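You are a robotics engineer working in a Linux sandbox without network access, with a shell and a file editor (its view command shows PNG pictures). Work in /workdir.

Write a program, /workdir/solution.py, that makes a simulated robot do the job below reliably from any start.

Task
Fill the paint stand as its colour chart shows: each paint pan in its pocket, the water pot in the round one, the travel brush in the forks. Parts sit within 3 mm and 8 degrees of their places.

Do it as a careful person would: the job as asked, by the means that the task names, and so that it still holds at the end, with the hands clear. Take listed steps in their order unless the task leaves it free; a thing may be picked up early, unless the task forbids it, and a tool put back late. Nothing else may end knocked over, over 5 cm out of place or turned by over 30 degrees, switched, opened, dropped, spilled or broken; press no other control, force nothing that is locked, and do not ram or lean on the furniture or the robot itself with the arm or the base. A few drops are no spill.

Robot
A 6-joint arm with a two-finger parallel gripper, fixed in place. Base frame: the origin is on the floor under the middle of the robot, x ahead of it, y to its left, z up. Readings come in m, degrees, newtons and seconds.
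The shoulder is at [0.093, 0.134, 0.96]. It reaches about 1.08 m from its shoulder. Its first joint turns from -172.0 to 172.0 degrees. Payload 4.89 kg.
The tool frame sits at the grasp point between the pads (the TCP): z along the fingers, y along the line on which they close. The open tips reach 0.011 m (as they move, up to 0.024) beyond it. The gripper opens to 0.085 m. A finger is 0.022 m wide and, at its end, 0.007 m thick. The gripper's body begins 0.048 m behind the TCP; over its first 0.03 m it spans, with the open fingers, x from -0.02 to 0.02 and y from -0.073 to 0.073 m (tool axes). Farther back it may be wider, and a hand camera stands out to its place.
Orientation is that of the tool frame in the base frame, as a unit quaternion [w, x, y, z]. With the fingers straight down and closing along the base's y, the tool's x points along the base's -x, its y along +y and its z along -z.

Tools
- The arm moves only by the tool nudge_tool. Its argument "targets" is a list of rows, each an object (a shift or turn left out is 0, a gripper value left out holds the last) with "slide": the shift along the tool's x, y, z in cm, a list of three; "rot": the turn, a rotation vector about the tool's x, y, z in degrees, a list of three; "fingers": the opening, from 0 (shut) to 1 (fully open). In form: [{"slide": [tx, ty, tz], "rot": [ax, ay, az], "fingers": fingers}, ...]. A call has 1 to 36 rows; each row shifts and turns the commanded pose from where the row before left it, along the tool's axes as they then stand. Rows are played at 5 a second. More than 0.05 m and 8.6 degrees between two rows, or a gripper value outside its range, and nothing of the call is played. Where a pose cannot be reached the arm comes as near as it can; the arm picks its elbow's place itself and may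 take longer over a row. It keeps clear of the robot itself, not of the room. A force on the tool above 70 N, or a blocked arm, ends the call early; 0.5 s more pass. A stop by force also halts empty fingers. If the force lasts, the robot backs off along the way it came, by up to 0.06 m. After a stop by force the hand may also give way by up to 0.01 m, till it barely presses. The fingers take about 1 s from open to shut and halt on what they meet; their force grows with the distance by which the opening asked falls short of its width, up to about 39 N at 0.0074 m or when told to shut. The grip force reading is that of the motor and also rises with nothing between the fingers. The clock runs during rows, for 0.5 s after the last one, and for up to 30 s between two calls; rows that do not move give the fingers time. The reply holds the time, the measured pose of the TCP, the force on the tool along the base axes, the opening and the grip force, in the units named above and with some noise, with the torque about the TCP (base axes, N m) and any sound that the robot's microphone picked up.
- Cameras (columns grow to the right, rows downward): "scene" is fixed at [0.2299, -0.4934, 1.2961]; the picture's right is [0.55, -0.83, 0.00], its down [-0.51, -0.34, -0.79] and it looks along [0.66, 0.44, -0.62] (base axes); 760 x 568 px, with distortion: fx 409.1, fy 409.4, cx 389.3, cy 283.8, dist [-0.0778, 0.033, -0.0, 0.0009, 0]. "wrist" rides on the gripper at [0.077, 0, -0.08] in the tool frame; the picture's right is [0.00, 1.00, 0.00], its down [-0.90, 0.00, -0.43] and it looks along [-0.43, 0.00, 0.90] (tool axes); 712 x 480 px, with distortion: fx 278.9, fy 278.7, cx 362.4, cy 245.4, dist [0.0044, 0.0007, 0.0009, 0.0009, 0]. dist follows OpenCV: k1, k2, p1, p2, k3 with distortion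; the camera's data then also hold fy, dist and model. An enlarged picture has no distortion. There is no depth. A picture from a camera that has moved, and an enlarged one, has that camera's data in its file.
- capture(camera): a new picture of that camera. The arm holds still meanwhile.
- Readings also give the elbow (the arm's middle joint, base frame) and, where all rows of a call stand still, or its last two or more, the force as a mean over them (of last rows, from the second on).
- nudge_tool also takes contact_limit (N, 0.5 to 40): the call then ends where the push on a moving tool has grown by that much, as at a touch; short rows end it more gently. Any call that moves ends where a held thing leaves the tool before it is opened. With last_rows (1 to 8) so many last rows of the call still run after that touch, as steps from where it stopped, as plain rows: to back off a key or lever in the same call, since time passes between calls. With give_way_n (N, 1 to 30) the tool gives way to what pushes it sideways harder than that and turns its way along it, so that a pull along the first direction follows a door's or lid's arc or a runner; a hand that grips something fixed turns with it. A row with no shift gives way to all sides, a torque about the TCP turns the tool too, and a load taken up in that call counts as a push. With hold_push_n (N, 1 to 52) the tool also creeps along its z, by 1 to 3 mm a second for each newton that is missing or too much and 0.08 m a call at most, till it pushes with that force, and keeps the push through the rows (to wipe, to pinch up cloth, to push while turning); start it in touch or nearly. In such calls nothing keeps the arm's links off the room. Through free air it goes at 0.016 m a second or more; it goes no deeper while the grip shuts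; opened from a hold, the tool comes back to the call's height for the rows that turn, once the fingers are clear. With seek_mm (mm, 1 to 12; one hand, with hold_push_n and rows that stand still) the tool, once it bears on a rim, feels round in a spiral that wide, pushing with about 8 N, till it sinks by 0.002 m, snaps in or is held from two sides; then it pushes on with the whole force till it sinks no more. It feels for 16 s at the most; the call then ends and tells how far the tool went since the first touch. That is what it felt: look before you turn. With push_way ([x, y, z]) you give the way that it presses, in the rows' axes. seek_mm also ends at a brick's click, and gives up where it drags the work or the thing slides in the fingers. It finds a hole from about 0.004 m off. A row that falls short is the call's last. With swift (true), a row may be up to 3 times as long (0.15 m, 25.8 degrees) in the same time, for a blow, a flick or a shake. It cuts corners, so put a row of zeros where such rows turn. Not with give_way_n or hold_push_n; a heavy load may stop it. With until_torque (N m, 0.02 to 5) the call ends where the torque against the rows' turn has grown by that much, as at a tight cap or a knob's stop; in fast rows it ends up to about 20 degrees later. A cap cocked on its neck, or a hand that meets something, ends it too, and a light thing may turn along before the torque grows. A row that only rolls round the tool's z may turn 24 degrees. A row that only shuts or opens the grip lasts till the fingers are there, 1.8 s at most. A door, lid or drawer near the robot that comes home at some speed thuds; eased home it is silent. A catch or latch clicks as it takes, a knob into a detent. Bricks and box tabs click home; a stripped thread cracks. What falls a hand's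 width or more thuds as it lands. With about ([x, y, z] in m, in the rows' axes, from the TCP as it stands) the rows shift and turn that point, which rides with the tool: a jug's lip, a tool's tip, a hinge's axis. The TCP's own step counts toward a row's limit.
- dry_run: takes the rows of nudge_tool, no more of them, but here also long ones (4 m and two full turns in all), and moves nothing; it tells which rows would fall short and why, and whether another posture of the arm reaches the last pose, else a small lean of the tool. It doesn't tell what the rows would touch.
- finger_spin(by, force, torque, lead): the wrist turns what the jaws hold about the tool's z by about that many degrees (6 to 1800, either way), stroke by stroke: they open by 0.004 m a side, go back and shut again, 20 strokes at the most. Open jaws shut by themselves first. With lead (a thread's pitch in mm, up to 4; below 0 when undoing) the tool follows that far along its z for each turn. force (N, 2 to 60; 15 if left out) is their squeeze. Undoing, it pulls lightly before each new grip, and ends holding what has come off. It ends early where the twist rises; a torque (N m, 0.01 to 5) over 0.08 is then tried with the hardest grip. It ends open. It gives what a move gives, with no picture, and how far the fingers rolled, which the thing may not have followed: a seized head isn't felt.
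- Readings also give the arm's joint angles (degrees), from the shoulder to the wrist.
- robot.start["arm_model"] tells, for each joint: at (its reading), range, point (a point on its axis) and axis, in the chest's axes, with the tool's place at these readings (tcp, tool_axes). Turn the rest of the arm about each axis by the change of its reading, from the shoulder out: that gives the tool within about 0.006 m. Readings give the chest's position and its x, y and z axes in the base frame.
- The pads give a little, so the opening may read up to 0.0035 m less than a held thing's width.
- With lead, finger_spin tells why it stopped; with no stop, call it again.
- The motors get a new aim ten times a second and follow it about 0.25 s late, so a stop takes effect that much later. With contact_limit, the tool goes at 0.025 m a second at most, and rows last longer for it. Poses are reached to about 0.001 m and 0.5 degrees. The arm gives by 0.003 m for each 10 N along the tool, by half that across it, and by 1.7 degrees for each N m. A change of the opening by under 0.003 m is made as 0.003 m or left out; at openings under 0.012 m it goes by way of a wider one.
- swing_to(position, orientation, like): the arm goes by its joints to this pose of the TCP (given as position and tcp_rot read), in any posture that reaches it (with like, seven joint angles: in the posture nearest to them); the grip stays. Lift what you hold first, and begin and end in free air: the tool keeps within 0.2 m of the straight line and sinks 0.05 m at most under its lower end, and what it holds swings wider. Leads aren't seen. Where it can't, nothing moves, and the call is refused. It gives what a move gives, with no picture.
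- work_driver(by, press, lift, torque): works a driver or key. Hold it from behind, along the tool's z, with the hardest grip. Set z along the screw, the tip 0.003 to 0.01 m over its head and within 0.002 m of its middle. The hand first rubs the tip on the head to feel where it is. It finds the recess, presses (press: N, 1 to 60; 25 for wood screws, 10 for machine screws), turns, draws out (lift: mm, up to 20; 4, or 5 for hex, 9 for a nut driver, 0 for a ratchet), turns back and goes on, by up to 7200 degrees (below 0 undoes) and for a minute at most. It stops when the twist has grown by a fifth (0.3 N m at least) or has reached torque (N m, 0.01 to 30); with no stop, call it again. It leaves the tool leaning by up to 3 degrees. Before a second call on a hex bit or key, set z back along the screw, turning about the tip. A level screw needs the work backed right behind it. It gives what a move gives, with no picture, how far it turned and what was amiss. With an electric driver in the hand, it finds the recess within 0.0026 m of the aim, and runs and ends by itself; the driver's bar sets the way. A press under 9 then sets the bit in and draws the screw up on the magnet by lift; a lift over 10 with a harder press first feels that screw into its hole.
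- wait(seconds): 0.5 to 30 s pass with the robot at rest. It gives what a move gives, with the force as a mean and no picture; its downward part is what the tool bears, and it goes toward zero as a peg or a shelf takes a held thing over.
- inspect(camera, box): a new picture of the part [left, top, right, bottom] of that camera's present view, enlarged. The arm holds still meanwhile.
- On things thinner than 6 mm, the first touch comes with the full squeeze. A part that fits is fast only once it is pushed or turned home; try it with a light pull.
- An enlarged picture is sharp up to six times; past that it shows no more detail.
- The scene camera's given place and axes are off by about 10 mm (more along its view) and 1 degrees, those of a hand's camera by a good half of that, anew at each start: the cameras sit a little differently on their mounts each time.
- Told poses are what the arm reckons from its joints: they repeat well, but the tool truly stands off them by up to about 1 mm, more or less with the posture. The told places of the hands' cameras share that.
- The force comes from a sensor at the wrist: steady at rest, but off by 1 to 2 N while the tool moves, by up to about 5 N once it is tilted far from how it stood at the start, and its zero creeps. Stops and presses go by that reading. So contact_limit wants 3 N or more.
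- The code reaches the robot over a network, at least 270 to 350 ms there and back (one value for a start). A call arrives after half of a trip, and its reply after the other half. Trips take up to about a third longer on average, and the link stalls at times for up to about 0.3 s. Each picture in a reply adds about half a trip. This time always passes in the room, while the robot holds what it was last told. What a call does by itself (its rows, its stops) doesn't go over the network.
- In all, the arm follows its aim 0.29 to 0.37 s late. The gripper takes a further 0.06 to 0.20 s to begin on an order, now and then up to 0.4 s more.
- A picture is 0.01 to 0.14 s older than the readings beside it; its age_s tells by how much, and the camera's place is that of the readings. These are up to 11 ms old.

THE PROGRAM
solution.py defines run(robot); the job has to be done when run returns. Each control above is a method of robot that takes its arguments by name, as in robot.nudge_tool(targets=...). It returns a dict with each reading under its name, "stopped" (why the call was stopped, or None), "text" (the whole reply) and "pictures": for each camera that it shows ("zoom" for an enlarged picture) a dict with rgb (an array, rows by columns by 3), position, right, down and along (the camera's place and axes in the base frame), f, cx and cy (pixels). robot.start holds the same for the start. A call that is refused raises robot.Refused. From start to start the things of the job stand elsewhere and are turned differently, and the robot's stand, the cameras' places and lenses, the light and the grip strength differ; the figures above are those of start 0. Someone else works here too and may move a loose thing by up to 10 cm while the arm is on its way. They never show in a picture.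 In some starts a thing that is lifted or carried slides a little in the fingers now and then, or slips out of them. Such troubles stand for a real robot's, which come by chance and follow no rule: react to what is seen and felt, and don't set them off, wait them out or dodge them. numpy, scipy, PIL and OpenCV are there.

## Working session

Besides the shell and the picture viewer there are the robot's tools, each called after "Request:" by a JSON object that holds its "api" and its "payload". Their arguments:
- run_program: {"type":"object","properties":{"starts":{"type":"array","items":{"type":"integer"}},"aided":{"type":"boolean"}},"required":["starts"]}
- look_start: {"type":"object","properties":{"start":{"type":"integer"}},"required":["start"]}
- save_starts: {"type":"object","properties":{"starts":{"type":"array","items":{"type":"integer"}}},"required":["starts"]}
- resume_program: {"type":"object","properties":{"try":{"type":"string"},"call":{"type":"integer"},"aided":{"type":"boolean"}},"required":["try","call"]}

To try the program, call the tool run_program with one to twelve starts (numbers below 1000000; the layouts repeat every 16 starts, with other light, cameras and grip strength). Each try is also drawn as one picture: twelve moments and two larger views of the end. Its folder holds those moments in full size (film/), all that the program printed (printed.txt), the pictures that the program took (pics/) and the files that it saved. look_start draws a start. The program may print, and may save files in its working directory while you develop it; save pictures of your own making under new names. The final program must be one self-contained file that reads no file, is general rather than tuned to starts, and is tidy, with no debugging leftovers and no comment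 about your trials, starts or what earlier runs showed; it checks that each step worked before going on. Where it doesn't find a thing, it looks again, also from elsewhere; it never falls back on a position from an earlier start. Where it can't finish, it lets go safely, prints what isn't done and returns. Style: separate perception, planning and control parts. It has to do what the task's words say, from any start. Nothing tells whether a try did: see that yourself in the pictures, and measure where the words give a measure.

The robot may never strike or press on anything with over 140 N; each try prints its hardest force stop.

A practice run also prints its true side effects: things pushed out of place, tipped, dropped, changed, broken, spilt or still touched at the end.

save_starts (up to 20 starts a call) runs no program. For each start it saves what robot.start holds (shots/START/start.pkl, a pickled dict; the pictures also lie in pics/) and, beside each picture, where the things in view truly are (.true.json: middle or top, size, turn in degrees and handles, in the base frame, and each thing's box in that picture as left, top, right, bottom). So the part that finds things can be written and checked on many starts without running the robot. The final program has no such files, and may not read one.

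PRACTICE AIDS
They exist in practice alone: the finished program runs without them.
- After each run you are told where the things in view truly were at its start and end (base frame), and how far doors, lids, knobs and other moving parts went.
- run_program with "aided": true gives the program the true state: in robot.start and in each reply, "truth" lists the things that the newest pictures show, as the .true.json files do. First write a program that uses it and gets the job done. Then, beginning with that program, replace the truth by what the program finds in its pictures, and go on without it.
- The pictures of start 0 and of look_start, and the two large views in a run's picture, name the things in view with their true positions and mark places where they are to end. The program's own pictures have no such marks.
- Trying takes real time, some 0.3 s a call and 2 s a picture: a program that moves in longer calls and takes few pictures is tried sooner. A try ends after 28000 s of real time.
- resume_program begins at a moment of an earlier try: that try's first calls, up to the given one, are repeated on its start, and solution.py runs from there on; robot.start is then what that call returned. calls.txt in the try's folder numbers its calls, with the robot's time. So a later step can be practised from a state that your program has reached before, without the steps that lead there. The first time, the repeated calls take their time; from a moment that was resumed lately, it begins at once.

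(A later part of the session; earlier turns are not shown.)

```bash
cd /workdir; cat dev/src/5_job.py
```

```text
# =============================================================================
# The job
# =============================================================================

class Scout:
    """Moves the hand camera about to keep the scene up to date."""
    BENCH_HEIGHTS = (0.77, 0.73, 0.81)
    LOOKOUTS = [(0.74, -0.04, 1.11), (0.72, 0.04, 1.11), (0.70, 0.25, 1.11), (0.70, -0.33, 1.11),
                (0.55, 0.0, 1.11), (0.84, 0.0, 1.11)]

    def __init__(self, pilot):
        self.pilot, self.arm, self.scene, self.chain = pilot, pilot.arm, pilot.scene, pilot.arm.chain

    def look_from(self, tool, points=None, margin=0):
        self.pilot.travel(tool, settle=2)
        if not self.arm.held_width and self.arm.opening < Hand.WIDEST - 5 * MM:
            self.arm.open_to(Hand.WIDEST)
        return self.arm.look(points, margin)

    def overviews(self):
        for lookout in self.LOOKOUTS:
            yield self.look_from(self.chain.eased(self.chain.tool_at(np.array(lookout), -Z, 0)))

    def stand_views(self, count, enlarged=True):
        """Views of the stand from different sides."""
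        for tool in calibration_viewpoints(self.chain, self.arm.mount, self.scene.stand, count):
            yield self.look_from(tool, apply(self.scene.stand, Stand.EXTENT) if enlarged else None, margin=20)

    # --- the stand -----------------------------------------------------------

    def survey(self):
        """Finds the stand, calibrates the camera on it, reads the chart and finds the parts."""
        for overview in self.overviews():
            stands = (find_stand(overview, height) for height in self.BENCH_HEIGHTS)
            stand = next((stand for stand in stands if stand is not None), None)
            if stand is not None and self.study_stand(stand):
                overview.pose = overview.told @ self.arm.mount_error
                for _ in self.sweep([board[:3, 3] for board in self.boards_in(overview)]):
                    if all(part.pose is not None for part in self.scene.parts):
                        break
                return
        raise NotFound("the paint stand was not found")

    def study_stand(self, stand):
        self.scene.set_stand(stand)
        sights = [(view, find_stand(view, stand[2, 3])) for view in self.stand_views(6)]
        views, stands = ([sight[k] for sight in sights if sight[1] is not None] for k in (0, 1))
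        stand = calibrate(views, stands) if len(views) >= 4 else None
        shades = None if stand is None else read_chart(views, stand)
        if shades is None:
            return False
        self.arm.mount_error = inverse(views[0].told) @ views[0].pose
        self.scene.set_stand(stand)
        for part, shade in zip(self.scene.parts, shades):
            part.shade = shade
        return True

    def track_stand(self, view):
        """Refines the stand's pose from a view. Returns whether it was seen where it was thought to be."""
        scene, load = self.scene, self.pilot.load()
        screens = [part.solid for part in scene.missing() if part.pose is not None]
        screens += [load.moved(view.tool)] if load else []
        stand = see_stand(view, scene.stand, scene.contents(), screens)
        if stand is not None:
            scene.move_stand(stand)
        return stand is not None

    def locate_stand(self, view):
        """Makes sure of the stand's pose: from this view, or, if it has been moved, from others."""
        if self.track_stand(view):
            return
        scene = self.scene
        for view in itertools.chain([self.arm.look()], self.overviews()):
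            if self.track_stand(view):
                return
            stand = find_stand(view, scene.stand[2, 3], scene.contents())
            if stand is not None:
                scene.move_stand(stand)
                self.track_stand(view)
                return
        raise NotFound("the paint stand is no longer found")

    def clutter(self):
        scene = self.scene
        views = list(self.stand_views(3, enlarged=False))
        self.locate_stand(views[-1])
        return find_clutter(views, (*scene.stand[:2, 3], scene.table), scene.obstacles()[1:])

    # --- the parts -----------------------------------------------------------

    def boards_in(self, view):
        return find_boards(view, self.scene.table + Board.THICK, [self.scene.chart()])

    def observe(self, view, shape, height, around=None, radius=0.3):
        """Updates the poses of the loose parts of one shape that a view shows, and returns those parts."""
        scene, seen = self.scene, []
        sightings = find_parts(view, shape, height, partial(scene.rest_heights, shape), [scene.chart()], around, radius)
        parts = [part for part in scene.parts if part.shape is shape]
        sightings = [sighting for sighting in sightings
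                     if all(distance(sighting.pose, part.pose) > 8 * MM for part in parts if part.seated)]
        mismatch = np.array([[mismatch_of(sighting, part.shade, part.pose) for sighting in sightings]
                             for part in parts])
        for row, column in zip(*linear_sum_assignment(np.minimum(mismatch, MISMATCH))):
            if mismatch[row, column] < MISMATCH and not parts[row].seated:
                scene.note_part(parts[row], sightings[column].pose)
                seen.append(parts[row])
        if shape is Pot and seen:
            self.arm.cast = colour_cast(view, seen[0].pose)
        return seen

    def sweep(self, likely):
        """Views from above, each taken in: of the likely spots, then all round the stand."""
        scene = self.scene
        spots = [scene.stand[:3, 3] + (x, y, 0) for x in (-0.1, 0.08) for y in np.arange(-2, 3) * 0.2]
        spots.sort(key=lambda spot: np.linalg.norm(spot - self.arm.pose[:3, 3]))
        for spot in likely + spots:
            target = np.r_[spot[:2], scene.table + Board.THICK]
            tool = overhead_viewpoint(self.chain, self.arm.mount, target, 0.26)
            if tool is None:
                continue
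            view = self.look_from(tool, patch(frame(target), 0.24, 0.24, 3))
            self.track_stand(view)
            for shape, height in scene.usual_heights():
                self.observe(view, shape, height)
            for shape in {part.shape for part in scene.parts if part.pose is None}:
                self.observe(view, shape, scene.table + Brush.RADIUS * (shape is Brush))
            for board in self.boards_in(view):
                scene.note_board(board)
            yield view

    def examine(self, part, near, eye):
        """Measures from several sides how a part lies, which may be at about this pose as seen from an eye."""
        scene, shape = self.scene, part.shape
        middle, size = apply(near, shape.SOLID.pose[:3, 3]), 2 * shape.SOLID.half.max() + 0.05
        tools = side_viewpoints(self.chain, self.arm.mount, scene, middle)
        if len(tools) < 2:
            return
        views = [self.look_from(tool, patch(frame(middle), size, size, 3)) for tool in tools]
        sighting = (see_fallen_brush(views, near, eye, scene.screens(part)) if shape is Brush
                    else see_fallen_white(views, shape, middle, scene.shades(), scene.screens(part), scene.table))
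        if sighting is None:
            return
        if sighting.shade is not None:
            part = min(scene.pans(), key=lambda pan: mismatch_of(sighting, pan.shade))
        scene.note_part(part, sighting.pose)
        if scene.lies_level(part):
            self.observe(views[-1], shape, part.pose[2, 3], middle, size)

    def find(self, part):
        """Looks for a part, however it lies."""
        scene, tried = self.scene, []
        part.forget()
        for view in self.sweep([self.arm.pose[:3, 3]]):
            if part.pose is not None and not part.seated:
                self.examine(part, part.pose, view.eye)
            if part.pose is None and part.shape is not Brush:
                for spot in white_spots(view, scene.table, [scene.chart()] + scene.part_solids(), scene.paints())[:3]:
                    if part.pose is None and all(np.linalg.norm(spot - other) > 20 * MM for other in tried):
                        tried.append(spot)
                        self.examine(part, frame(spot) @ inverse(part.shape.SOLID.pose), view.eye)
            if part.pose is not None:
                return
        raise NotFound("it is not found anywhere")

    def still_there(self, part):
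        """Looks at a part and its neighbours from where the hand is. Returns whether it has stayed put."""
        before, scene, level = part.pose, self.scene, self.scene.lies_level(part)
        middle, size = part.solid.pose[:3, 3], 2 * part.shape.SOLID.half.max() + 0.08
        view = self.arm.look(patch(frame(middle), size, size, 3), margin=0)
        for shape, height in scene.usual_heights():
            if shape is not Brush and not (level and shape is part.shape):
                self.observe(view, shape, height, middle, size)
        if level:
            seen = part in self.observe(view, part.shape, before[2, 3], middle, size)
        else:
            fit = fit_freely([view if part.shape is Brush else view.colourless()], part.shape, [before],
                             scene.screens(part))
            part.pose, seen = before, fit.support > 0.55 and distance(fit.pose, before) < 8 * MM
        if not seen:
            self.pilot.back_off()
            self.find(part)
        return seen and distance(part.pose, before) < 6 * MM

    def measure_hold(self):
        pilot = self.pilot
        view = self.arm.look(pilot.load().moved(self.arm.pose).corners(), margin=14)
        pose = see_in_hand(view, pilot.part.shape, view.tool @ pilot.hold.held)
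        if pose is not None:
            pilot.hold = replace(pilot.hold, held=inverse(view.tool) @ pose)

    def sits(self, part, view):
        """Whether a view shows the part in its seat."""
        scene = self.scene
        sighting = SEE[part.shape](view, scene.stand @ part.seat, spread_of(2, 2, 0, 0, 0, 3), narrowing(1.5),
                                   [scene.chart()] + scene.part_solids([part]))
        if sighting and mismatch_of(sighting, part.shade) < MISMATCH:
            scene.note_part(part, sighting.pose)
            return part.seated
        return False

    def check_seats(self):
        """Looks the stand over, and forgets the parts that no view shows in their seats."""
        doubtful = [part for part in self.scene.parts if part.seated]
        for view in self.stand_views(3):
            self.locate_stand(view)
            doubtful = [part for part in doubtful if not self.sits(part, view)]
            if not doubtful:
                return
        for part in doubtful:
            part.forget()


class Job:
    ROUNDS, ATTEMPTS, SLIDES = 3, 12, 4

    def __init__(self, robot):
        self.arm, self.scene = Arm(robot), Scene()
        self.chain = self.arm.chain
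        self.pilot = Pilot(self.arm, self.scene)
        self.scout = Scout(self.pilot)
        self.slides_left = self.SLIDES
        self.way_back = np.eye(4)       # from the stand to where it was before the hand slid it

    # --- one part ------------------------------------------------------------

    def plan_pick(self, part):
        """The pick, and whether it can go straight on to the seat."""
        direct = part.tilt < 30 and plan_transfer(self.chain, self.scene, part, part.pose, self.pilot.roll())
        stop = direct or plan_rescue(self.chain, self.scene, part, self.pilot.roll())
        if stop is None:
            raise Setback("there is no room or reach to take it")
        return stop, bool(direct)

    def pick(self, part):
        """Takes a part from where it lies. Returns whether the hold suits its seat."""
        arm, pilot, confirmed = self.arm, self.pilot, False
        for _ in range(5):
            stop, direct = self.plan_pick(part)
            way = way_out(stop.tool)
            if abs(arm.opening - stop.opening) > MM:
                arm.open_to(stop.opening)
            if not (confirmed and close(arm.pose, way[-1], 8 * MM, 5)):
                pilot.travel(way[-1])
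            if confirmed:
                break
            confirmed = self.scout.still_there(part)
        else:
            raise Setback("it does not stay where it is seen")
        if not arm.follow(way[2::-1], speed=0.025, guard=5, settle=1):
            raise Setback("the fingers met something on the way down")
        if not arm.grasp(stop.hold.width):
            arm.open_to(max(stop.opening, arm.opening + 5 * MM))
            raise Setback("the fingers did not close on it")
        pilot.part, pilot.hold = part, stop.hold
        part.forget()
        pilot.back_off()
        return direct

    def plan_seating(self, part):
        stop = seat_stop(self.chain, self.scene.stand, part, self.pilot.hold, self.pilot.roll())
        if stop is None:
            raise Setback("it cannot reach its place as it is held")
        return stop

    def line_up(self, part, height):
        """Brings the held part over its seat until a fresh look at both agrees, and returns the stop."""
        pilot, scene = self.pilot, self.scene
        for _ in range(4):
            stop = self.plan_seating(part)
            seat = inverse(scene.stand) @ stop.pose
            pilot.travel(raised(stop.tool, height), speed=0.025, guard=7, settle=3)
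            self.scout.measure_hold()
            window = Stand.BASE_SOLID.corners() * (0.75 if part.shape is Pan else 1.3)
            self.scout.locate_stand(self.arm.look(apply(stop.pose, window)))
            stop = replace(stop, hold=pilot.hold, pose=scene.stand @ seat)
            if close(self.arm.pose, raised(stop.tool, height), 2.5 * MM, 3):
                return stop
        raise Setback("it does not line up with its place")

    def place(self, part):
        """Puts the held part into its seat, lets go and checks it."""
        arm, pilot, scene = self.arm, self.pilot, self.scene
        sinks = HANDLING[part.shape].sinks
        hover = sinks + 11 * MM
        gate = frame(scene.stand[:3, :3] @ (0, -45 * MM, hover + 25 * MM)) @ self.plan_seating(part).tool
        pilot.travel(self.chain.eased(gate), speed=0.15)
        self.scout.locate_stand(arm.look(apply(scene.stand, Stand.BASE_SOLID.corners())))
        for _ in range(3):
            stop = self.line_up(part, hover)
            tool, left = stop.tool, hover
            if arm.follow([raised(tool, hover - 2 * MM), raised(tool, sinks + 2 * MM)], 0.025, guard=5, settle=1):
                left = pilot.lower(tool)
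            if 1.5 * MM < left < sinks + 1.5 * MM:
                left = (arm.feel_in() - tool)[2, 3]
            if left < 1.5 * MM:
                break
            arm.follow([raised(tool, hover)], speed=0.03)
        else:
            raise Setback("it does not go in")
        arm.open_to(stop.opening)
        pilot.back_off()
        view = arm.look(apply(stop.pose, Stand.BASE_SOLID.corners() * 0.75))
        part.pose, part.seated = stop.pose, True
        self.scout.track_stand(view)
        if not self.scout.sits(part, view):
            self.scout.find(part)
        if not part.seated:
            raise Setback("it does not sit in its place")

    def set_down(self, here=False):
        """Leaves the held part on a free spot; if there is none, or if told so, on what lies under the hand."""
        arm, pilot, part = self.arm, self.pilot, self.pilot.part
        stop = None if here else plan_set_down(self.chain, self.scene, part, pilot.hold, arm.pose)
        if stop:
            pilot.travel(way_out(stop.tool)[-1], speed=0.15)
        depth = (arm.pose if stop is None else stop.tool)[2, 3] - self.scene.table
        if stop is None or arm.follow(way_out(stop.tool)[1:2], speed=0.025, guard=5):
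            if arm.follow([raised(arm.pose, -depth - 10 * MM)], speed=0.008, guard=4):
                raise Setback("there is nothing under it to set it on")
        part.pose = arm.pose @ pilot.hold.held
        arm.open_to(stop.opening if stop else pilot.hold.width + 5 * MM)
        pilot.back_off()
        if part.tilt > 4:
            part.forget()

    def recover(self):
        """After a setback: gets the hand empty and clear."""
        for here in (False, False, True):
            try:
                if self.arm.held_width and not self.pilot.load():
                    self.arm.open_to(30 * MM)
                self.pilot.back_off()
                if self.pilot.load():
                    self.set_down(here)
                return
            except Setback as setback:
                print(f"While letting go: {setback}.")

    def fit(self, part):
        """Gets one part into its seat, unless the same thing keeps going wrong."""
        fell, reasons = False, []
        for _ in range(self.ATTEMPTS):
            try:
                if fell:
                    self.scout.check_seats()
                    fell = False
                self.bring_seats_in_reach()
                if part.pose is None:
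                    self.scout.find(part)
                if not part.seated and not self.pick(part):
                    self.set_down()
                    continue
                if not part.seated:
                    self.place(part)
                return
            except Setback as setback:
                print(f"Setback with {part.name}: {setback}.")
                part.forget()
                self.recover()
                fell = isinstance(setback, Slip)
                reasons += [] if fell else [str(setback)]
                if isinstance(setback, NotFound) or reasons.count(str(setback)) == 3:
                    return

    # --- the stand -----------------------------------------------------------

    def slide_stand(self, way):
        """Takes the stand by the top of its chart and slides it along a way over the table."""
        arm, pilot, scene = self.arm, self.pilot, self.scene
        pinch, back = plan_pinch(self.chain, way), shift(z=-PINCH_BACK)
        arm.open_to(30 * MM)
        pilot.travel(way[0] @ pinch @ back, settle=2)
        self.scout.locate_stand(arm.look())
        if not close(scene.stand @ pinch @ back, arm.pose, 4 * MM, 3):
            return
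        if not arm.follow([way[0] @ pinch], speed=0.025, guard=5, settle=1):
            raise Setback("the fingers met something on the way to the chart")
        pilot.part = None
        if arm.grasp(Stand.CHART_THICK):
            arm.follow([pose @ pinch for pose in way[1:]], speed=0.025, guard=14, settle=1)
            scene.move_stand(arm.pose @ inverse(pinch))
            self.way_back = inverse(scene.stand) @ way[0] @ self.way_back
        arm.open_to(30 * MM)
        arm.follow([arm.pose @ back], speed=0.05)
        self.scout.locate_stand(next(self.scout.stand_views(1)))

    def bring_seats_in_reach(self):
        scene = self.scene
        while self.slides_left and out_of_reach(self.chain, scene.stand, scene.missing()):
            self.slides_left -= 1
            goal = plan_slide(self.chain, scene, self.scout.clutter())
            if goal is None:
                self.slides_left = 0
            else:
                self.slide_stand(sliding(scene.stand, goal))

    def put_stand_back(self):
        for _ in range(3):
            if close(self.way_back, np.eye(4), 25 * MM, 20):
                return
            self.scout.locate_stand(next(self.scout.stand_views(1)))
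            way = sliding(self.scene.stand, self.scene.stand @ self.way_back)
            while way and not (slide_is_free(self.scene, way) and plan_pinch(self.chain, way) is not None):
                way.pop()
            if len(way) > 1:
                self.slide_stand(way)

    # --- all of it -----------------------------------------------------------

    def fill(self):
        """Tries each missing part once: the pans, then the pot, then the brush."""
        tried = []
        while waiting := [part for part in self.scene.missing() if part not in tried]:
            waiting = [part for part in waiting if part.shape is waiting[0].shape]
            part = easiest(self.chain, self.scene, waiting, self.pilot.roll())
            self.fit(part)
            tried.append(part)

    def wind_up(self):
        """Puts the stand back and looks it over from clear above. Returns whether all is seen in place."""
        try:
            self.put_stand_back()
            self.scout.check_seats()
        except Setback as setback:
            print(f"Setback with the stand: {setback}.")
            self.recover()
            return False
        return not self.scene.missing()

    def run(self):
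        try:
            self.scout.survey()
        except Setback as setback:
            print(f"Nothing is done: {setback}.")
            return
        for _ in range(self.ROUNDS):
            self.fill()
            if self.wind_up():
                print("The stand is filled.")
                return
        print(f"Not done: {', '.join(part.name for part in self.scene.missing()) or 'the last check'}.")


def run(robot):
    Job(robot).run()
```

View /workdir/runs/017_start106/film.png

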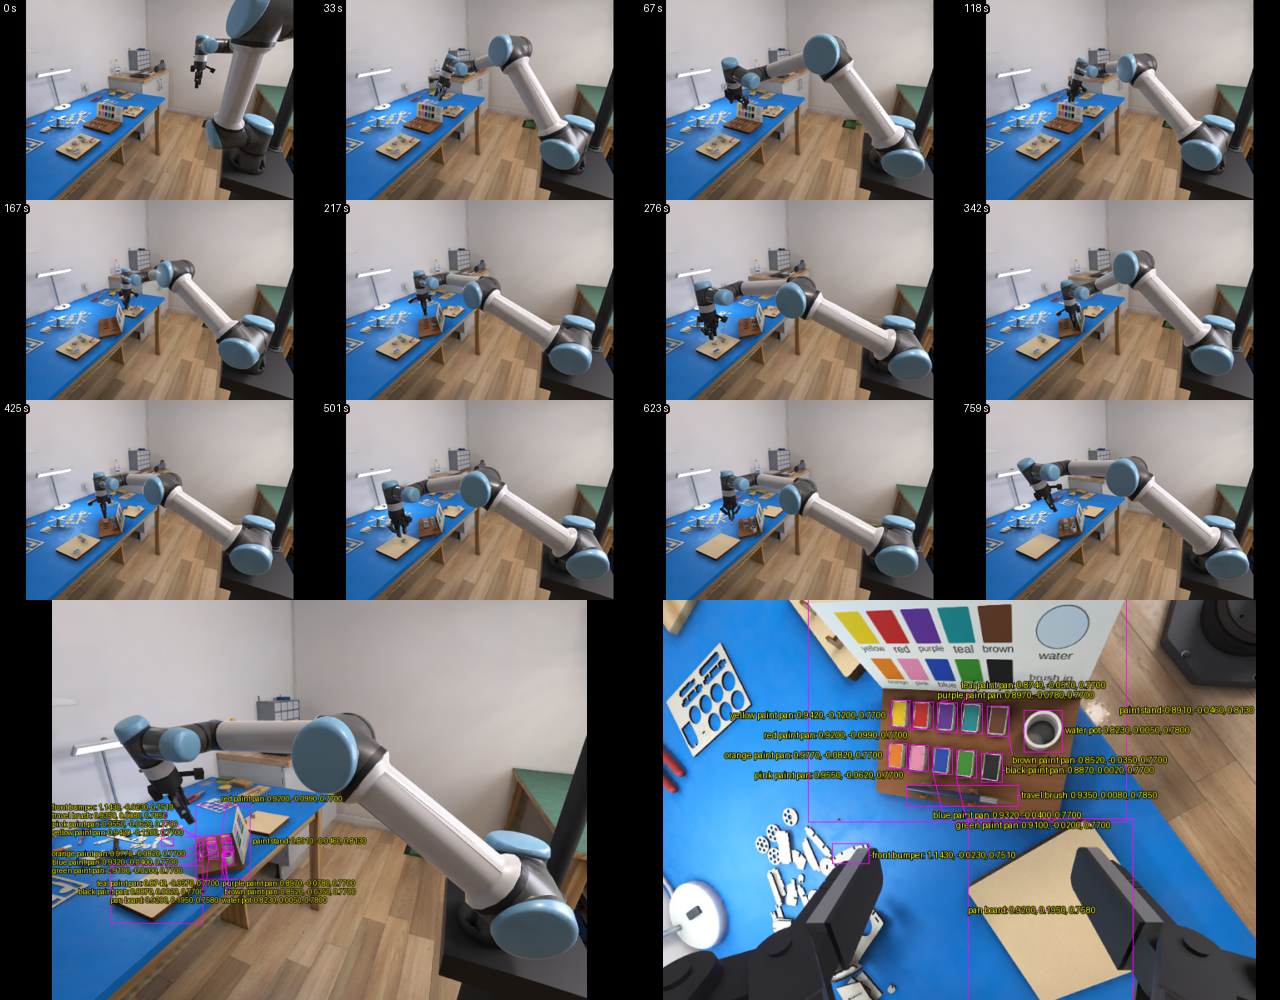

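```bash
cd /workdir; cat dev/src/3_planning.py; tail -40 runs/017_start106/calls.txt
```

```text
# =============================================================================
# Planning
# =============================================================================

class Chain:
    """What the arm can reach, from the model that the robot gives of itself."""

    def __init__(self, start):
        model = start["arm_model"]
        points, axes = np.array(model["point"]), np.array(model["axis"])
        side = axes[1]
        upper, fore = (np.linalg.norm(np.cross(b - a, side)) for a, b in (points[[1, 3]], points[[3, 4]]))
        self.base = np.array(start["chest position"]) + points[0] + points[1, 2] * Z
        self.offset = (points[5] - points[0]) @ side
        self.forward = abs((points[6] - points[5]) @ axes[5])
        self.hand = (np.array(model["tcp"]) - points[5]) @ axes[6]
        self.stretch = upper + fore
        self.roll_limit = model["range"][6][1] - 2.0

    def wrist(self, position, direction):
        """The reach left over, and the tool's x at the middle of the last joint's range."""
        centre = position - self.hand * direction - self.base
        swing = np.arctan2(centre[1], centre[0]) - np.arcsin(min(self.offset / np.hypot(*centre[:2]), 1))
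        side = np.array([-np.sin(swing), np.cos(swing), 0])
        outward = unit(np.cross(direction, side))
        return self.stretch - np.linalg.norm(centre - self.forward * outward - self.offset * side), -outward

    def slack(self, tool):
        return self.wrist(tool[:3, 3], tool[:3, 2])[0]

    def roll(self, tool):
        """The angle of the last joint."""
        middle = self.wrist(tool[:3, 3], tool[:3, 2])[1]
        return np.arctan2(tool[:3, 0] @ np.cross(tool[:3, 2], middle), tool[:3, 0] @ middle) / DEG

    def reaches(self, tool, slack=6 * MM):
        return self.slack(tool) > slack and abs(self.roll(tool)) < self.roll_limit

    def keeps_wrist_back(self, tool):
        """Whether a hand that leans far has its wrist on the robot's side, clear of the bench."""
        return tool[2, 2] < -0.8 or angle_between(tool[:3, 2] * (1, 1, 0), (tool[:3, 3] - self.base) * (1, 1, 0)) < 65

    def with_margin(self):
        """The same arm with less reach, to plan with something in hand."""
        chain = copy.copy(self)
        chain.stretch, chain.roll_limit = self.stretch - 8 * MM, self.roll_limit - 4
        return chain

    def tool_at(self, position, direction, roll):
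        middle = self.wrist(position, direction)[1]
        return frame(position, np.c_[middle, np.cross(direction, middle), direction]) @ turn(Z, roll)

    def between(self, start, goal, share):
        """A pose on the way from start to goal, on which the last joint turns evenly."""
        mixed = start + share * (goal - start)
        roll = self.roll(start) + share * (self.roll(goal) - self.roll(start))
        return self.tool_at(mixed[:3, 3], unit(mixed[:3, 2]), roll)

    def eased(self, tool, slack=8 * MM):
        """The pose itself, or with the fingers leaning outward as far as the reach asks."""
        position, direction = tool[:3, 3], tool[:3, 2]
        outward = unit((position - self.base) * (1, 1, 0))
        while self.wrist(position, direction)[0] < slack and direction @ outward < 0.7:
            direction = unit(direction + DEG * outward)
        return self.tool_at(position, direction, np.clip(self.roll(tool), -self.roll_limit, self.roll_limit))


@dataclass(eq=False)
class Part:
    name: str
    shape: type
    seat: np.ndarray                # its place in the stand's frame
    shade: np.ndarray = None
    pose: np.ndarray = None         # None while it is not known where it is
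    seated: bool = False

    @property
    def solid(self):
        return self.shape.SOLID.moved(self.pose)

    @property
    def tilt(self):
        return angle_between(self.pose[:3, 2], Z)

    def forget(self):
        self.pose, self.seated = None, False


class Scene:
    """What is known of the things on the table."""

    def __init__(self):
        self.stand, self.table = None, None
        self.boards, self.rests = [], []
        sunk = shift(z=-Stand.POCKET_DEPTH)
        self.parts = [Part(f"pan {k % 5 + 1} of the {('back', 'front')[k // 5]} row", Pan, pocket @ sunk)
                      for k, pocket in enumerate(Stand.POCKETS)]
        self.parts += [Part("the water pot", Pot, Stand.ROUND_POCKET @ sunk),
                       Part("the travel brush", Brush, Stand.BRUSH_SEAT)]

    def set_stand(self, stand):
        self.stand = stand
        self.table = Stand.BASE_SOLID.moved(stand).bottom()

    def move_stand(self, stand):
        for part in self.parts:
            if part.seated:
                part.pose = stand @ inverse(self.stand) @ part.pose
        self.stand = stand

    def note_board(self, board):
        """Takes a board in if a loose part lies on it and it is not the stand."""
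        laden = any(Board.SOLID.moved(board).distance(part.pose[None, :3, 3])[0] < 6 * MM
                    for part in self.missing() if part.pose is not None)
        if laden and Stand.BASE_SOLID.moved(self.stand).distance(board[None, :3, 3])[0] > 0.06:
            self.boards = [other for other in self.boards if distance(other, board) > 0.14] + [board]

    def note_part(self, part, pose):
        offset, angle = self.seat_error(part, pose)
        part.pose, part.seated = pose, bool(np.linalg.norm(offset) < 1.8 * MM and angle < 4)
        ground = self.surfaces(pose[:3, 3])[-1]
        if part.shape is Brush and ground < self.stand[2, 3] - MM and abs(pose[2, 3] - ground - Brush.REST_HEIGHT) < MM:
            self.rests = [rest.moved(pose) for rest in Brush.REST_SOLIDS]

    def contents(self):
        return [(k, part.shape, inverse(self.stand) @ part.pose) for k, part in enumerate(self.parts) if part.seated]

    def missing(self):
        return [part for part in self.parts if not part.seated]

    def part_solids(self, without=()):
        return [part.solid for part in self.parts if part.pose is not None and part not in without]

    def pans(self):
        return [part for part in self.parts if part.shape is Pan]

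    def paints(self):
        return [Pan.PAINT_SOLID.moved(pan.pose) for pan in self.pans() if pan.pose is not None and pan.tilt < 30]

    def shades(self):
        return np.array([pan.shade for pan in self.pans()])

    def chart(self):
        return Stand.CHART_SOLID.moved(self.stand)

    def slabs(self):
        return [Stand.BASE_SOLID.moved(self.stand)] + [Board.SOLID.moved(board) for board in self.boards]

    def obstacles(self, without=()):
        table = Solid(shift(z=self.table - 0.1), np.array([3, 3, 0.1]))
        forks = [fork.moved(self.stand) for fork in Stand.FORK_SOLIDS]
        return [table, self.chart()] + self.slabs() + forks + self.rests + self.part_solids(without)

    def screens(self, part):
        """What may hide a part. The grounds are taken a little low, so that they do not hide its foot."""
        return [solid.moved(shift(z=-1.5 * MM)) for solid in self.obstacles([part])]

    def surfaces(self, point):
        """The heights that the ground under a point may have; a board may not have been seen yet."""
        for slab in self.slabs():
            local = apply(inverse(slab.pose), point)
            if np.all(np.abs(local[:2]) < slab.half[:2]):
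                return [apply(slab.pose, (local[0], local[1], slab.half[2]))[2]]
        return [self.table, self.table + Board.THICK]

    def usual_heights(self):
        """Each shape, and the height of its origin where it is laid out."""
        top = self.table + Board.THICK
        return [(Pan, top), (Pot, top), (Brush, top + Brush.REST_HEIGHT)]

    def rest_heights(self, shape, pose):
        """The heights at which a part could rest at the place of this pose."""
        surfaces = self.surfaces(pose[:3, 3])
        if shape is Brush:
            return [surface + Brush.RADIUS for surface in surfaces] + [surfaces[-1] + Brush.REST_HEIGHT]
        seats = [(self.stand @ part.seat)[:3, 3] for part in self.parts if part.shape is shape]
        return [seat[2] for seat in seats if np.linalg.norm((seat - pose[:3, 3])[:2]) < 5 * MM] or surfaces

    def lies_level(self, part):
        heights = np.array(self.rest_heights(part.shape, part.pose))
        return part.tilt < 5 and np.abs(heights - part.pose[2, 3]).min() < 2.2 * MM

    def seat_error(self, part, pose):
        """How far a pose is from the part's place: the shift in the stand's axes, and the angle."""
        local = inverse(self.stand @ part.seat) @ pose
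        angle = angle_between(local[:3, 0], X) if part.shape is Brush else angle_between(local[:3, 2], Z)
        if part.shape is Pan:
            angle = max(angle, 90 - abs(90 - angle_between(local[:3, 1], Y)))
        return local[:3, 3], angle


def clearance(tools, opening, solids, load=None, enough=0.03):
    """The least room between the solids and the hand (with its load) at any of the poses."""
    points, extra = Hand.skin(round(opening, 3))
    if load is not None:
        carried = load.skin(5 * MM)
        points, extra = np.vstack([points, carried]), np.r_[extra, np.zeros(len(carried))]
    points, extra = np.vstack([apply(tool, points) for tool in tools]), np.tile(extra, len(tools))
    least = enough
    for solid in solids:
        corners = solid.corners()
        near = np.all((points > corners.min(axis=0) - enough) & (points < corners.max(axis=0) + enough), axis=1)
        if near.any():
            least = min(least, np.min(solid.distance(points[near]) - extra[near]))
    return least


def poses_along(chain, waypoints):
    """Poses close together on the way through the waypoints."""
    poses = waypoints[:1]
    for start, goal in zip(waypoints, waypoints[1:]):
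        count = int(distance(start, goal) / 0.015 + abs(chain.roll(goal) - chain.roll(start)) / 10) + 1
        poses += [chain.between(start, goal, share) for share in np.arange(1, count + 1) / count]
    return poses


def route(chain, start, goal, stand, room_at):
    """Waypoints to a goal: up, across at the lowest height that is clear, and down.

    room_at(poses): the least clearance of the hand and its load at these poses."""
    def way_up(end, height):
        """Straight up, or first away from the chart if that leans over the hand."""
        away = stand[:3, 1] * np.sign(apply(inverse(stand @ Stand.CHART), end[:3, 3])[2]) * -1
        ways = []
        for step in (0, 0.03, 0.06):
            out = chain.eased(frame(step * away) @ end) if step else end
            ways.append([end, out, chain.eased(raised(out, height - out[2, 3])) if height > out[2, 3] + MM else out])
            if room_at(poses_along(chain, ways[-1])) >= min(room_at([end]) - MM, 4 * MM):
                return ways[-1]
        return ways[0]

    for height in max(start[2, 3], goal[2, 3]) + np.arange(0, 0.2, 0.012):
        up, down = way_up(start, height), way_up(goal, height)[::-1]
        wanted = np.clip(room_at([up[-1], down[0]]) - MM, 2 * MM, 10 * MM)
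        if room_at(poses_along(chain, [up[-1], down[0]])) >= wanted:
            break
    return up[1:] + down


# --- where to look from ------------------------------------------------------

def viewpoint(chain, mount, target, direction, roll, away):
    """A tool pose from which the camera has a target in the clear part of its picture."""
    sight = mount[:3, 3] + away * unit(mount[:3, :3] @ (0, -0.3, 1))
    tool = frame(target)
    for _ in range(3):
        tool = chain.tool_at(tool[:3, 3], direction, roll)
        tool[:3, 3] = target - tool[:3, :3] @ sight
    return tool


def overhead_viewpoint(chain, mount, target, away, roll=0.0):
    """The most upright viewpoint within reach."""
    outward = unit((target - chain.base) * (1, 1, 0))
    for lean in np.arange(0, 45, 2) * DEG:
        tool = viewpoint(chain, mount, target, np.sin(lean) * outward - np.cos(lean) * Z, roll, away)
        if chain.reaches(tool, 12 * MM):
            return tool
    return None


def side_viewpoints(chain, mount, scene, target, count=3):
    """Viewpoints that have a spot in sight from directions as different as can be."""
    leans = [apply(turn(Z, around) @ turn(Y, lean), -Z) for lean in (12, 24, 34) for around in range(0, 360, 30)]
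    tools = [viewpoint(chain, mount, target, direction, roll, 0.25)
             for direction, roll in itertools.product(leans, (0, -90, 90))]
    tools = [tool for tool in tools if chain.reaches(tool, 12 * MM)
             and apply(tool, Hand.skin(Hand.WIDEST)[0])[:, 2].min() > scene.table + 0.1
             and not scene.chart().hides((tool @ mount)[:3, 3], target[None], 12 * MM)[0]
             and clearance([tool], Hand.WIDEST, [scene.chart()]) > 15 * MM]
    chosen, sights = [], [-Z]
    while tools and len(chosen) < count:
        ways = [target - (tool @ mount)[:3, 3] for tool in tools]
        best = int(np.argmax([min(angle_between(way, sight) for sight in sights) for way in ways]))
        chosen.append(tools.pop(best))
        sights = sights[len(chosen) == 1:] + [ways[best]]
    return sorted(chosen, key=chain.roll)


def calibration_viewpoints(chain, mount, stand, count=6):
    """Viewpoints of the stand that between them pin down the camera's mount best."""
    leans = [-Z] + [apply(turn(Z, around) @ turn(Y, lean), -Z)
                    for lean in (12, 24) for around in range(0, 360, 45)]
    candidates = []
    for direction, roll in itertools.product(leans, range(-150, 151, 50)):
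        tool = viewpoint(chain, mount, apply(stand, 0.015 * Y), direction, roll, 0.29)
        camera = inverse(stand) @ tool @ mount
        lowest = apply(tool, Hand.skin(Hand.WIDEST)[0])[:, 2].min()
        if (chain.reaches(tool, 15 * MM) and unit(apply(inverse(Stand.CHART), camera[:3, 3]))[2] > 0.1
                and lowest > stand[2, 3] + Stand.CHART_HEIGHT + 10 * MM):
            rotation = camera[:3, :3]
            lever = np.cross(camera[:3, 3], rotation.T).T
            slopes = np.c_[np.block([[rotation, lever], [np.zeros((3, 3)), rotation]]), -np.eye(6)]
            slopes /= spread_of(0.2, 0.2, 0.3, 0.15, 0.15, 0.1)[:, None]
            candidates.append((tool, slopes.T @ slopes))
    chosen, known = [], np.diag(1 / np.tile(spread_of(10, 10, 10, 2, 2, 2), 2) ** 2)
    while candidates and len(chosen) < count:
        doubt = [np.diag(np.linalg.inv(known + gain))[[0, 1, 2, 6, 7, 8]].sum() for _, gain in candidates]
        tool, gain = candidates.pop(int(np.argmin(doubt)))
        chosen.append(tool)
        known = known + gain
    return sorted(chosen, key=chain.roll)


# --- how to hold the parts ---------------------------------------------------

@dataclass
class Hold:
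    """A way to have a part between the fingers."""
    held: np.ndarray        # the part's pose in the tool frame
    width: float
    pivot: float            # the height on the part about which the hand may roll
    cost: float
    attitude: np.ndarray = field(default_factory=lambda: np.eye(4))     # in which the part is set down

    def tool(self, part_pose, roll=0.0):
        pivot = shift(z=self.pivot)
        lean = turn(unit(np.cross(self.held[1, :3], Z)), roll)
        return part_pose @ pivot @ lean @ inverse(pivot) @ inverse(self.held)


def holds(width, tips, headings, slides, pitches, cost=0.0):
    """Holds with the finger tips at this height on the part, slid along it and pitched (mm, degrees)."""
    found = []
    for heading, slide, pitch in itertools.product(headings, slides, pitches):
        height = tips + 9 * MM * abs(np.sin(pitch * DEG)) * (tips > 0)
        tool = (shift(z=height) @ pointing_down(heading) @ shift(x=slide * MM) @ turn(Y, pitch)
                @ shift(z=-Hand.reach(width)))
        found.append(Hold(inverse(tool), width, max(tips, 0), cost + 0.25 * abs(pitch) + 0.15 * abs(slide)))
    return found


def either_way(*values):
    return (0,) + tuple(sign * value for value in values for sign in (-1, 1))


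@dataclass
class Handling:
    """How one shape is handled."""
    direct: list            # holds that can bring it into its seat
    turns: tuple            # about its upright, which leave it as it was
    rolls: tuple            # of the hand across the pads, which do no harm
    round_in_pads: bool     # so that the hand may roll at the seat as well
    sinks: float            # between first touch and seat


PITCHES = either_way(3, 6, 10, 15)
HANDLING = {
    Pan: Handling(holds(Pan.WIDTH, 7 * MM, [90], either_way(3), PITCHES),
                  (0, 180), either_way(2, 4), False, Stand.POCKET_DEPTH),
    Pot: Handling(holds(2 * Pot.RADIUS, 15 * MM, [0], [0], PITCHES),
                  tuple(range(0, 360, 20)), (0,), False, Stand.POCKET_DEPTH),
    Brush: Handling(holds(2 * Brush.RADIUS, -7 * MM, [0, 180], [0], PITCHES)
                    + holds(2 * Brush.RADIUS, -3 * MM, [0, 180], [0], either_way(3), cost=2),
                    (0,), either_way(4, 8, 13, 18, 24), True, 8 * MM)}


def landing_cost(shape, attitude):
    """How far from upright a part let go in this attitude comes to rest, and how hard it falls."""
    up = attitude[2, :3]
    lean = np.abs(up) / shape.SOLID.half
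    face = int(np.argmax(lean))
    if lean[face] < 1.7 * np.sort(lean)[1]:
        return np.inf
    return (40 if face < 2 else 0 if up[2] > 0 else 80) + 0.2 * np.arccos(min(abs(up[face]), 1)) / DEG


def awkward_holds(shape, pose):
    """Holds that only get a part out of a tight place, or turn a fallen one towards upright."""
    if shape is Brush:
        return holds(2 * Brush.RADIUS, -3 * MM, [0, 180], either_way(12, 30), either_way(4))
    found = []
    sides = [(np.eye(4), way * axis) for axis in (X, Y, Z) for way in (-1, 1)]
    if shape is Pot:
        sides = [(turn(Z, angle), X) for angle in HANDLING[Pot].turns]
    for (spin, axis), pitch, slide in itertools.product(sides, either_way(8, 16, 24, 32), either_way(6)):
        middle = pose @ shape.SOLID.pose @ spin
        across, width = middle[:3, :3] @ axis, 2 * shape.SOLID.half @ np.abs(axis)
        if abs(across[2]) > 0.55 or (slide and shape is Pot):
            continue
        down = unit(across * across[2] - Z)
        tips = frame(middle[:3, 3], np.c_[np.cross(across, down), across, down]) @ shift(x=slide * MM)
        tool = tips @ turn(Y, pitch) @ shift(z=-Hand.reach(width))
        held = inverse(tool) @ pose @ spin
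        attitudes = {lean: frame(rotation=(pointing_down(0) @ turn(Y, lean) @ held)[:3, :3])
                     for lean in range(-32, 57, 8)}
        costs = {lean: landing_cost(shape, attitude) + 0.05 * abs(lean) for lean, attitude in attitudes.items()}
        for lean in sorted(costs, key=costs.get)[:2]:
            found.append(Hold(held @ inverse(spin), width, shape.HEIGHT / 2, costs[lean] + 0.15 * abs(pitch)
                              + 0.5 * abs(slide) + 20 * abs(across[2]), attitudes[lean] @ inverse(spin)))
    return [hold for hold in found if hold.cost < np.inf]


@dataclass
class Stop:
    """Where the hand takes a part or lets it go."""
    hold: Hold
    pose: np.ndarray        # of the part
    roll: float
    opening: float
    cost: float

    @property
    def tool(self):
        return self.hold.tool(self.pose, self.roll)


def way_out(tool):
    """From a pose straight up, then back along the fingers."""
    lifted = raised(tool, 10 * MM)
    return [tool, lifted, lifted @ shift(z=-12 * MM), lifted @ shift(z=-25 * MM)]


def best_stop(chain, hold, poses, rolls, gaps, solids, roll_now=0.0, limit=np.inf):
    """The cheapest way to have the hand at one of the poses of a part, or None."""
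    stops = []
    for roll, pose in itertools.product(rolls, poses):
        tool = hold.tool(pose, roll)
        if chain.reaches(tool):
            cost = abs(roll) * (0.6 if hold.pivot else 0.2) + abs(chain.roll(tool) - roll_now) / 300
            stops += [Stop(hold, pose, roll, hold.width + gap, cost + 0.3 * (gaps[0] - gap) / MM) for gap in gaps]
    best = None
    for stop in sorted(stops, key=lambda stop: stop.cost):
        if stop.cost >= limit:
            break
        way = way_out(stop.tool)
        if all(chain.reaches(tool, 3 * MM) for tool in way) and clearance(way[:1], stop.opening, solids) > MM:
            room = clearance(way, stop.opening, solids, enough=5 * MM)
            stop.cost += 1.2 * max(4.5 - room / MM, 0)
            if room > MM and stop.cost < limit:
                best, limit = stop, stop.cost
    return best


def alike(shape, pose):
    return [pose @ turn(Z, angle) for angle in HANDLING[shape].turns]


def seat_stop(chain, stand, part, hold, roll_now=0.0):
    """How to bring a held part into its seat; the seats are spaced to let the fingers in."""
    handling = HANDLING[part.shape]
    solids = [solid.moved(stand) for solid in [Stand.CHART_SOLID] + Stand.FORK_SOLIDS]
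    camera_in_front = [stand @ seat for seat in alike(part.shape, part.seat) if hold.tool(seat)[1, 0] < 0.2]
    return best_stop(chain, hold, camera_in_front, handling.rolls if handling.round_in_pads else (0,),
                     (5 * MM,), solids, roll_now)


def lowest_point(shape, pose):
    return shape.SOLID.moved(pose).skin(3 * MM)[:, 2].min()


def open_stop(chain, scene, part, hold, poses, rolls, roll_now, limit=np.inf):
    """How to take a part, or set it down, away from its seat. Its ground may be all but touched."""
    ground = lowest_point(part.shape, poses[0]) + 2 * MM
    solids = [solid.moved(shift(z=-3 * MM)) if solid.corners()[:, 2].max() < ground else solid
              for solid in scene.obstacles(without=[part])]
    poses = [pose for pose in poses if not scene.chart().hides(
        apply(hold.tool(pose), Hand.CAMERA.pose[:3, 3]), pose[None, :3, 3], 5 * MM)[0]]
    return best_stop(chain, hold, poses, rolls, np.array([10, 7, 5]) * MM, solids, roll_now, limit)


def plan_transfer(chain, scene, part, pose, roll_now, limit=np.inf):
    """The pick from which a part at this pose gets into its seat most easily, or None."""
    handling, best = HANDLING[part.shape], None
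    for hold in sorted(handling.direct, key=lambda hold: hold.cost):
        place = seat_stop(chain, scene.stand, part, hold) if hold.cost < limit else None
        if place:
            spent = hold.cost + place.cost
            between = (roll_now + chain.roll(place.tool)) / 2
            pick = open_stop(chain, scene, part, hold, alike(part.shape, pose), handling.rolls, between, limit - spent)
            if pick:
                best, limit = pick, spent + pick.cost
    return best


def easiest(chain, scene, parts, roll_now):
    """The first of the parts that lies free, or else the one that is least hemmed in."""
    costs = []
    for part in parts:
        pick = part.pose is not None and part.tilt < 30 and plan_transfer(chain, scene, part, part.pose, roll_now)
        if part.pose is None or part.tilt >= 30 or (pick and pick.cost < 1.5):
            return part
        costs.append(pick.cost if pick else np.inf)
    return parts[int(np.argmin(costs))]


def plan_rescue(chain, scene, part, roll_now):
    """Any pick that gets a part out of where it lies and lets it be set down better, or None."""
    handling, picks, limit = HANDLING[part.shape], [], np.inf
    for hold in sorted(awkward_holds(part.shape, part.pose), key=lambda hold: hold.cost):
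        rolls = handling.rolls + (-9, 9, -14, 14) if part.tilt < 30 else (0,)
        spare = limit - hold.cost
        pick = spare > 0 and open_stop(chain, scene, part, hold, [part.pose], rolls, roll_now, spare)
        if pick and plan_set_down(chain, scene, part, hold, pick.tool, choosy=False):
            picks.append(pick)
            limit = hold.cost + pick.cost
    return picks[-1] if picks else None


def plan_set_down(chain, scene, part, hold, tool, choosy=True):
    """Where to leave a held part, if possible so that it can be taken afresh for its seat; or None."""
    handling, shape = HANDLING[part.shape], part.shape
    spots = [apply(board, (x, y, 0)) for board in scene.boards
             for x, y in itertools.product(np.linspace(-0.055, 0.055, 5), repeat=2)]
    spots.sort(key=lambda spot: np.linalg.norm(spot - tool[:3, 3]))
    spots += [] if shape is Brush else [apply(scene.stand, Stand.FREE_SPOT)]
    others = [scene.chart()] + scene.rests + scene.part_solids([part])
    lying = raised(hold.attitude, -lowest_point(shape, hold.attitude))
    now = bearing(tool[:3, 1]) - bearing(hold.tool(lying)[:3, 1])
    poses = (frame(spot) @ turn(Z, now + yaw) @ lying for spot in spots for yaw in either_way(30, 60, 90, 120, 150))
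    poses = (pose for pose in poses if chain.keeps_wrist_back(hold.tool(pose)) and min(
        other.distance(shape.SOLID.moved(pose).skin(8 * MM)).min() for other in others) > 14 * MM)
    if shape is Brush:
        poses = itertools.chain([scene.stand @ part.seat @ shift(x=x * MM) for x in (6, -6, 12, -12, -20)], poses)
    fallback = None
    for pose in poses:
        stop = open_stop(chain, scene, part, hold, [pose], handling.rolls if handling.round_in_pads else (0,),
                         chain.roll(tool), limit=6)
        if stop and not choosy:
            return stop
        level = frame(pose[:3, 3]) @ turn(Z, bearing(pose[:3, 1]) - 90)
        if stop and plan_transfer(chain.with_margin(), scene, part, level, 0.0, limit=8):
            return stop
        fallback = fallback or stop
    return fallback


# --- sliding the stand when the arm cannot get at its seats ------------------

PINCH_BACK = 50 * MM        # how far back the hand stands before and after it pinches the chart


def out_of_reach(chain, stand, parts, dearest=np.inf):
    """The first of the parts whose seat no hold up to this cost reaches, or None."""
    for part in parts:
        if not any(seat_stop(chain, stand, part, hold) for hold in HANDLING[part.shape].direct if hold.cost < dearest):
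            return part
    return None


def sliding(stand, goal):
    """Poses of the stand on its way over the table to a goal."""
    way, yaw = goal[:3, 3] - stand[:3, 3], bearing((goal @ inverse(stand))[:3, 0])
    count = int(np.linalg.norm(way) / 0.02 + abs(yaw) / 6) + 2
    return [frame(stand[:3, 3] + share * way * (1, 1, 0)) @ turn(Z, share * yaw) @ frame(rotation=stand[:3, :3])
            for share in np.linspace(0, 1, count)]


def slide_is_free(scene, way):
    """Whether the stand comes no nearer to the boards and loose parts than it safely may."""
    loose = scene.part_solids(without=[part for part in scene.parts if part.seated])
    loose = [solid for solid in loose if Stand.BASE_SOLID.moved(scene.stand).distance(solid.corners()).min() > 2 * MM]
    skin = np.vstack([Stand.BASE_SOLID.skin(15 * MM), Stand.CHART_SOLID.skin(25 * MM)])
    rooms = [min([solid.distance(apply(pose, skin)).min() for solid in scene.slabs()[1:] + loose], default=1)
             for pose in way]
    return min(rooms) > min(rooms[0] - MM, 5 * MM)


def plan_pinch(chain, way):
    """The tool pose, in the stand's frame, that holds the chart's top edge all along a way; or None."""
    options = itertools.product(either_way(30, 60, 90), either_way(15, 30), (0, 180))
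    for x, pitch, side in sorted(options, key=lambda option: abs(option[0]) / 3 + abs(option[1])):
        tips = Stand.CHART @ shift(x * MM, Stand.CHART_HEIGHT - 24 * MM, -Stand.CHART_THICK / 2)
        pinch = tips @ turn(X, 90) @ turn(Z, side) @ turn(Y, pitch) @ shift(z=-Hand.reach(Stand.CHART_THICK))
        tools = [pose @ pinch @ shift(z=-back) for pose in way for back in (0, PINCH_BACK)]
        if all(map(chain.reaches, tools)) and np.ptp([chain.roll(tool) for tool in tools]) < 120:
            return pinch
    return None


def plan_slide(chain, scene, clutter):
    """The nearest pose of the stand, over bare table, at which all open seats are in easy reach; or None."""
    chain, parts = chain.with_margin(), scene.missing()
    footprint = Solid(np.eye(4), Stand.BASE_SOLID.half + (3 * MM, 3 * MM, 1))
    clutter = clutter[footprint.moved(scene.stand).distance(clutter) > 0]
    moves = itertools.product(np.arange(-14, 15) * 0.01, np.arange(-8, 9) * 0.01, range(-45, 46, 5))
    costs = {move: 100 * np.hypot(*move[:2]) + abs(move[2]) / 5 for move in moves}
    best, least = None, np.inf
    for x, y, yaw in sorted(costs, key=costs.get):
        if costs[x, y, yaw] >= least:
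            break
        goal = frame(scene.stand[:3, 3] + (x, y, 0)) @ turn(Z, yaw) @ frame(rotation=scene.stand[:3, :3])
        hardest = out_of_reach(chain, goal, parts, dearest=1)
        if hardest:
            parts.sort(key=lambda part: part is not hardest)
            continue
        way = sliding(scene.stand, goal)
        swept = np.any([footprint.moved(pose).distance(clutter) < 0 for pose in way], axis=0)
        cost = costs[x, y, yaw] + 0.1 * swept.sum()
        if cost < least and slide_is_free(scene, way) and plan_pinch(chain, way) is not None:
            best, least = goal, cost
    return best
236 652.5 s inspect
237 655.1 s nudge_tool
238 661.5 s nudge_tool
239 662.0 s inspect
240 662.5 s inspect
241 668.4 s nudge_tool
242 670.6 s nudge_tool
243 670.9 s inspect
244 674.9 s nudge_tool
245 675.3 s inspect
246 680.0 s nudge_tool
247 680.4 s inspect
248 688.7 s nudge_tool
249 689.1 s inspect
250 691.6 s nudge_tool
251 698.0 s nudge_tool
252 698.4 s inspect
253 699.0 s inspect
254 704.8 s nudge_tool
255 707.0 s nudge_tool
256 707.4 s inspect
257 711.5 s nudge_tool
258 711.9 s inspect
259 716.4 s nudge_tool
260 716.7 s inspect
261 725.1 s nudge_tool
262 725.4 s inspect
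263 728.0 s nudge_tool
264 734.4 s nudge_tool
265 734.7 s inspect
266 735.4 s inspect
267 741.2 s nudge_tool
268 743.2 s nudge_tool
269 743.6 s inspect
270 747.5 s nudge_tool
271 747.8 s inspect
272 752.5 s nudge_tool
273 752.8 s inspect
274 758.0 s nudge_tool
275 758.4 s inspect
```

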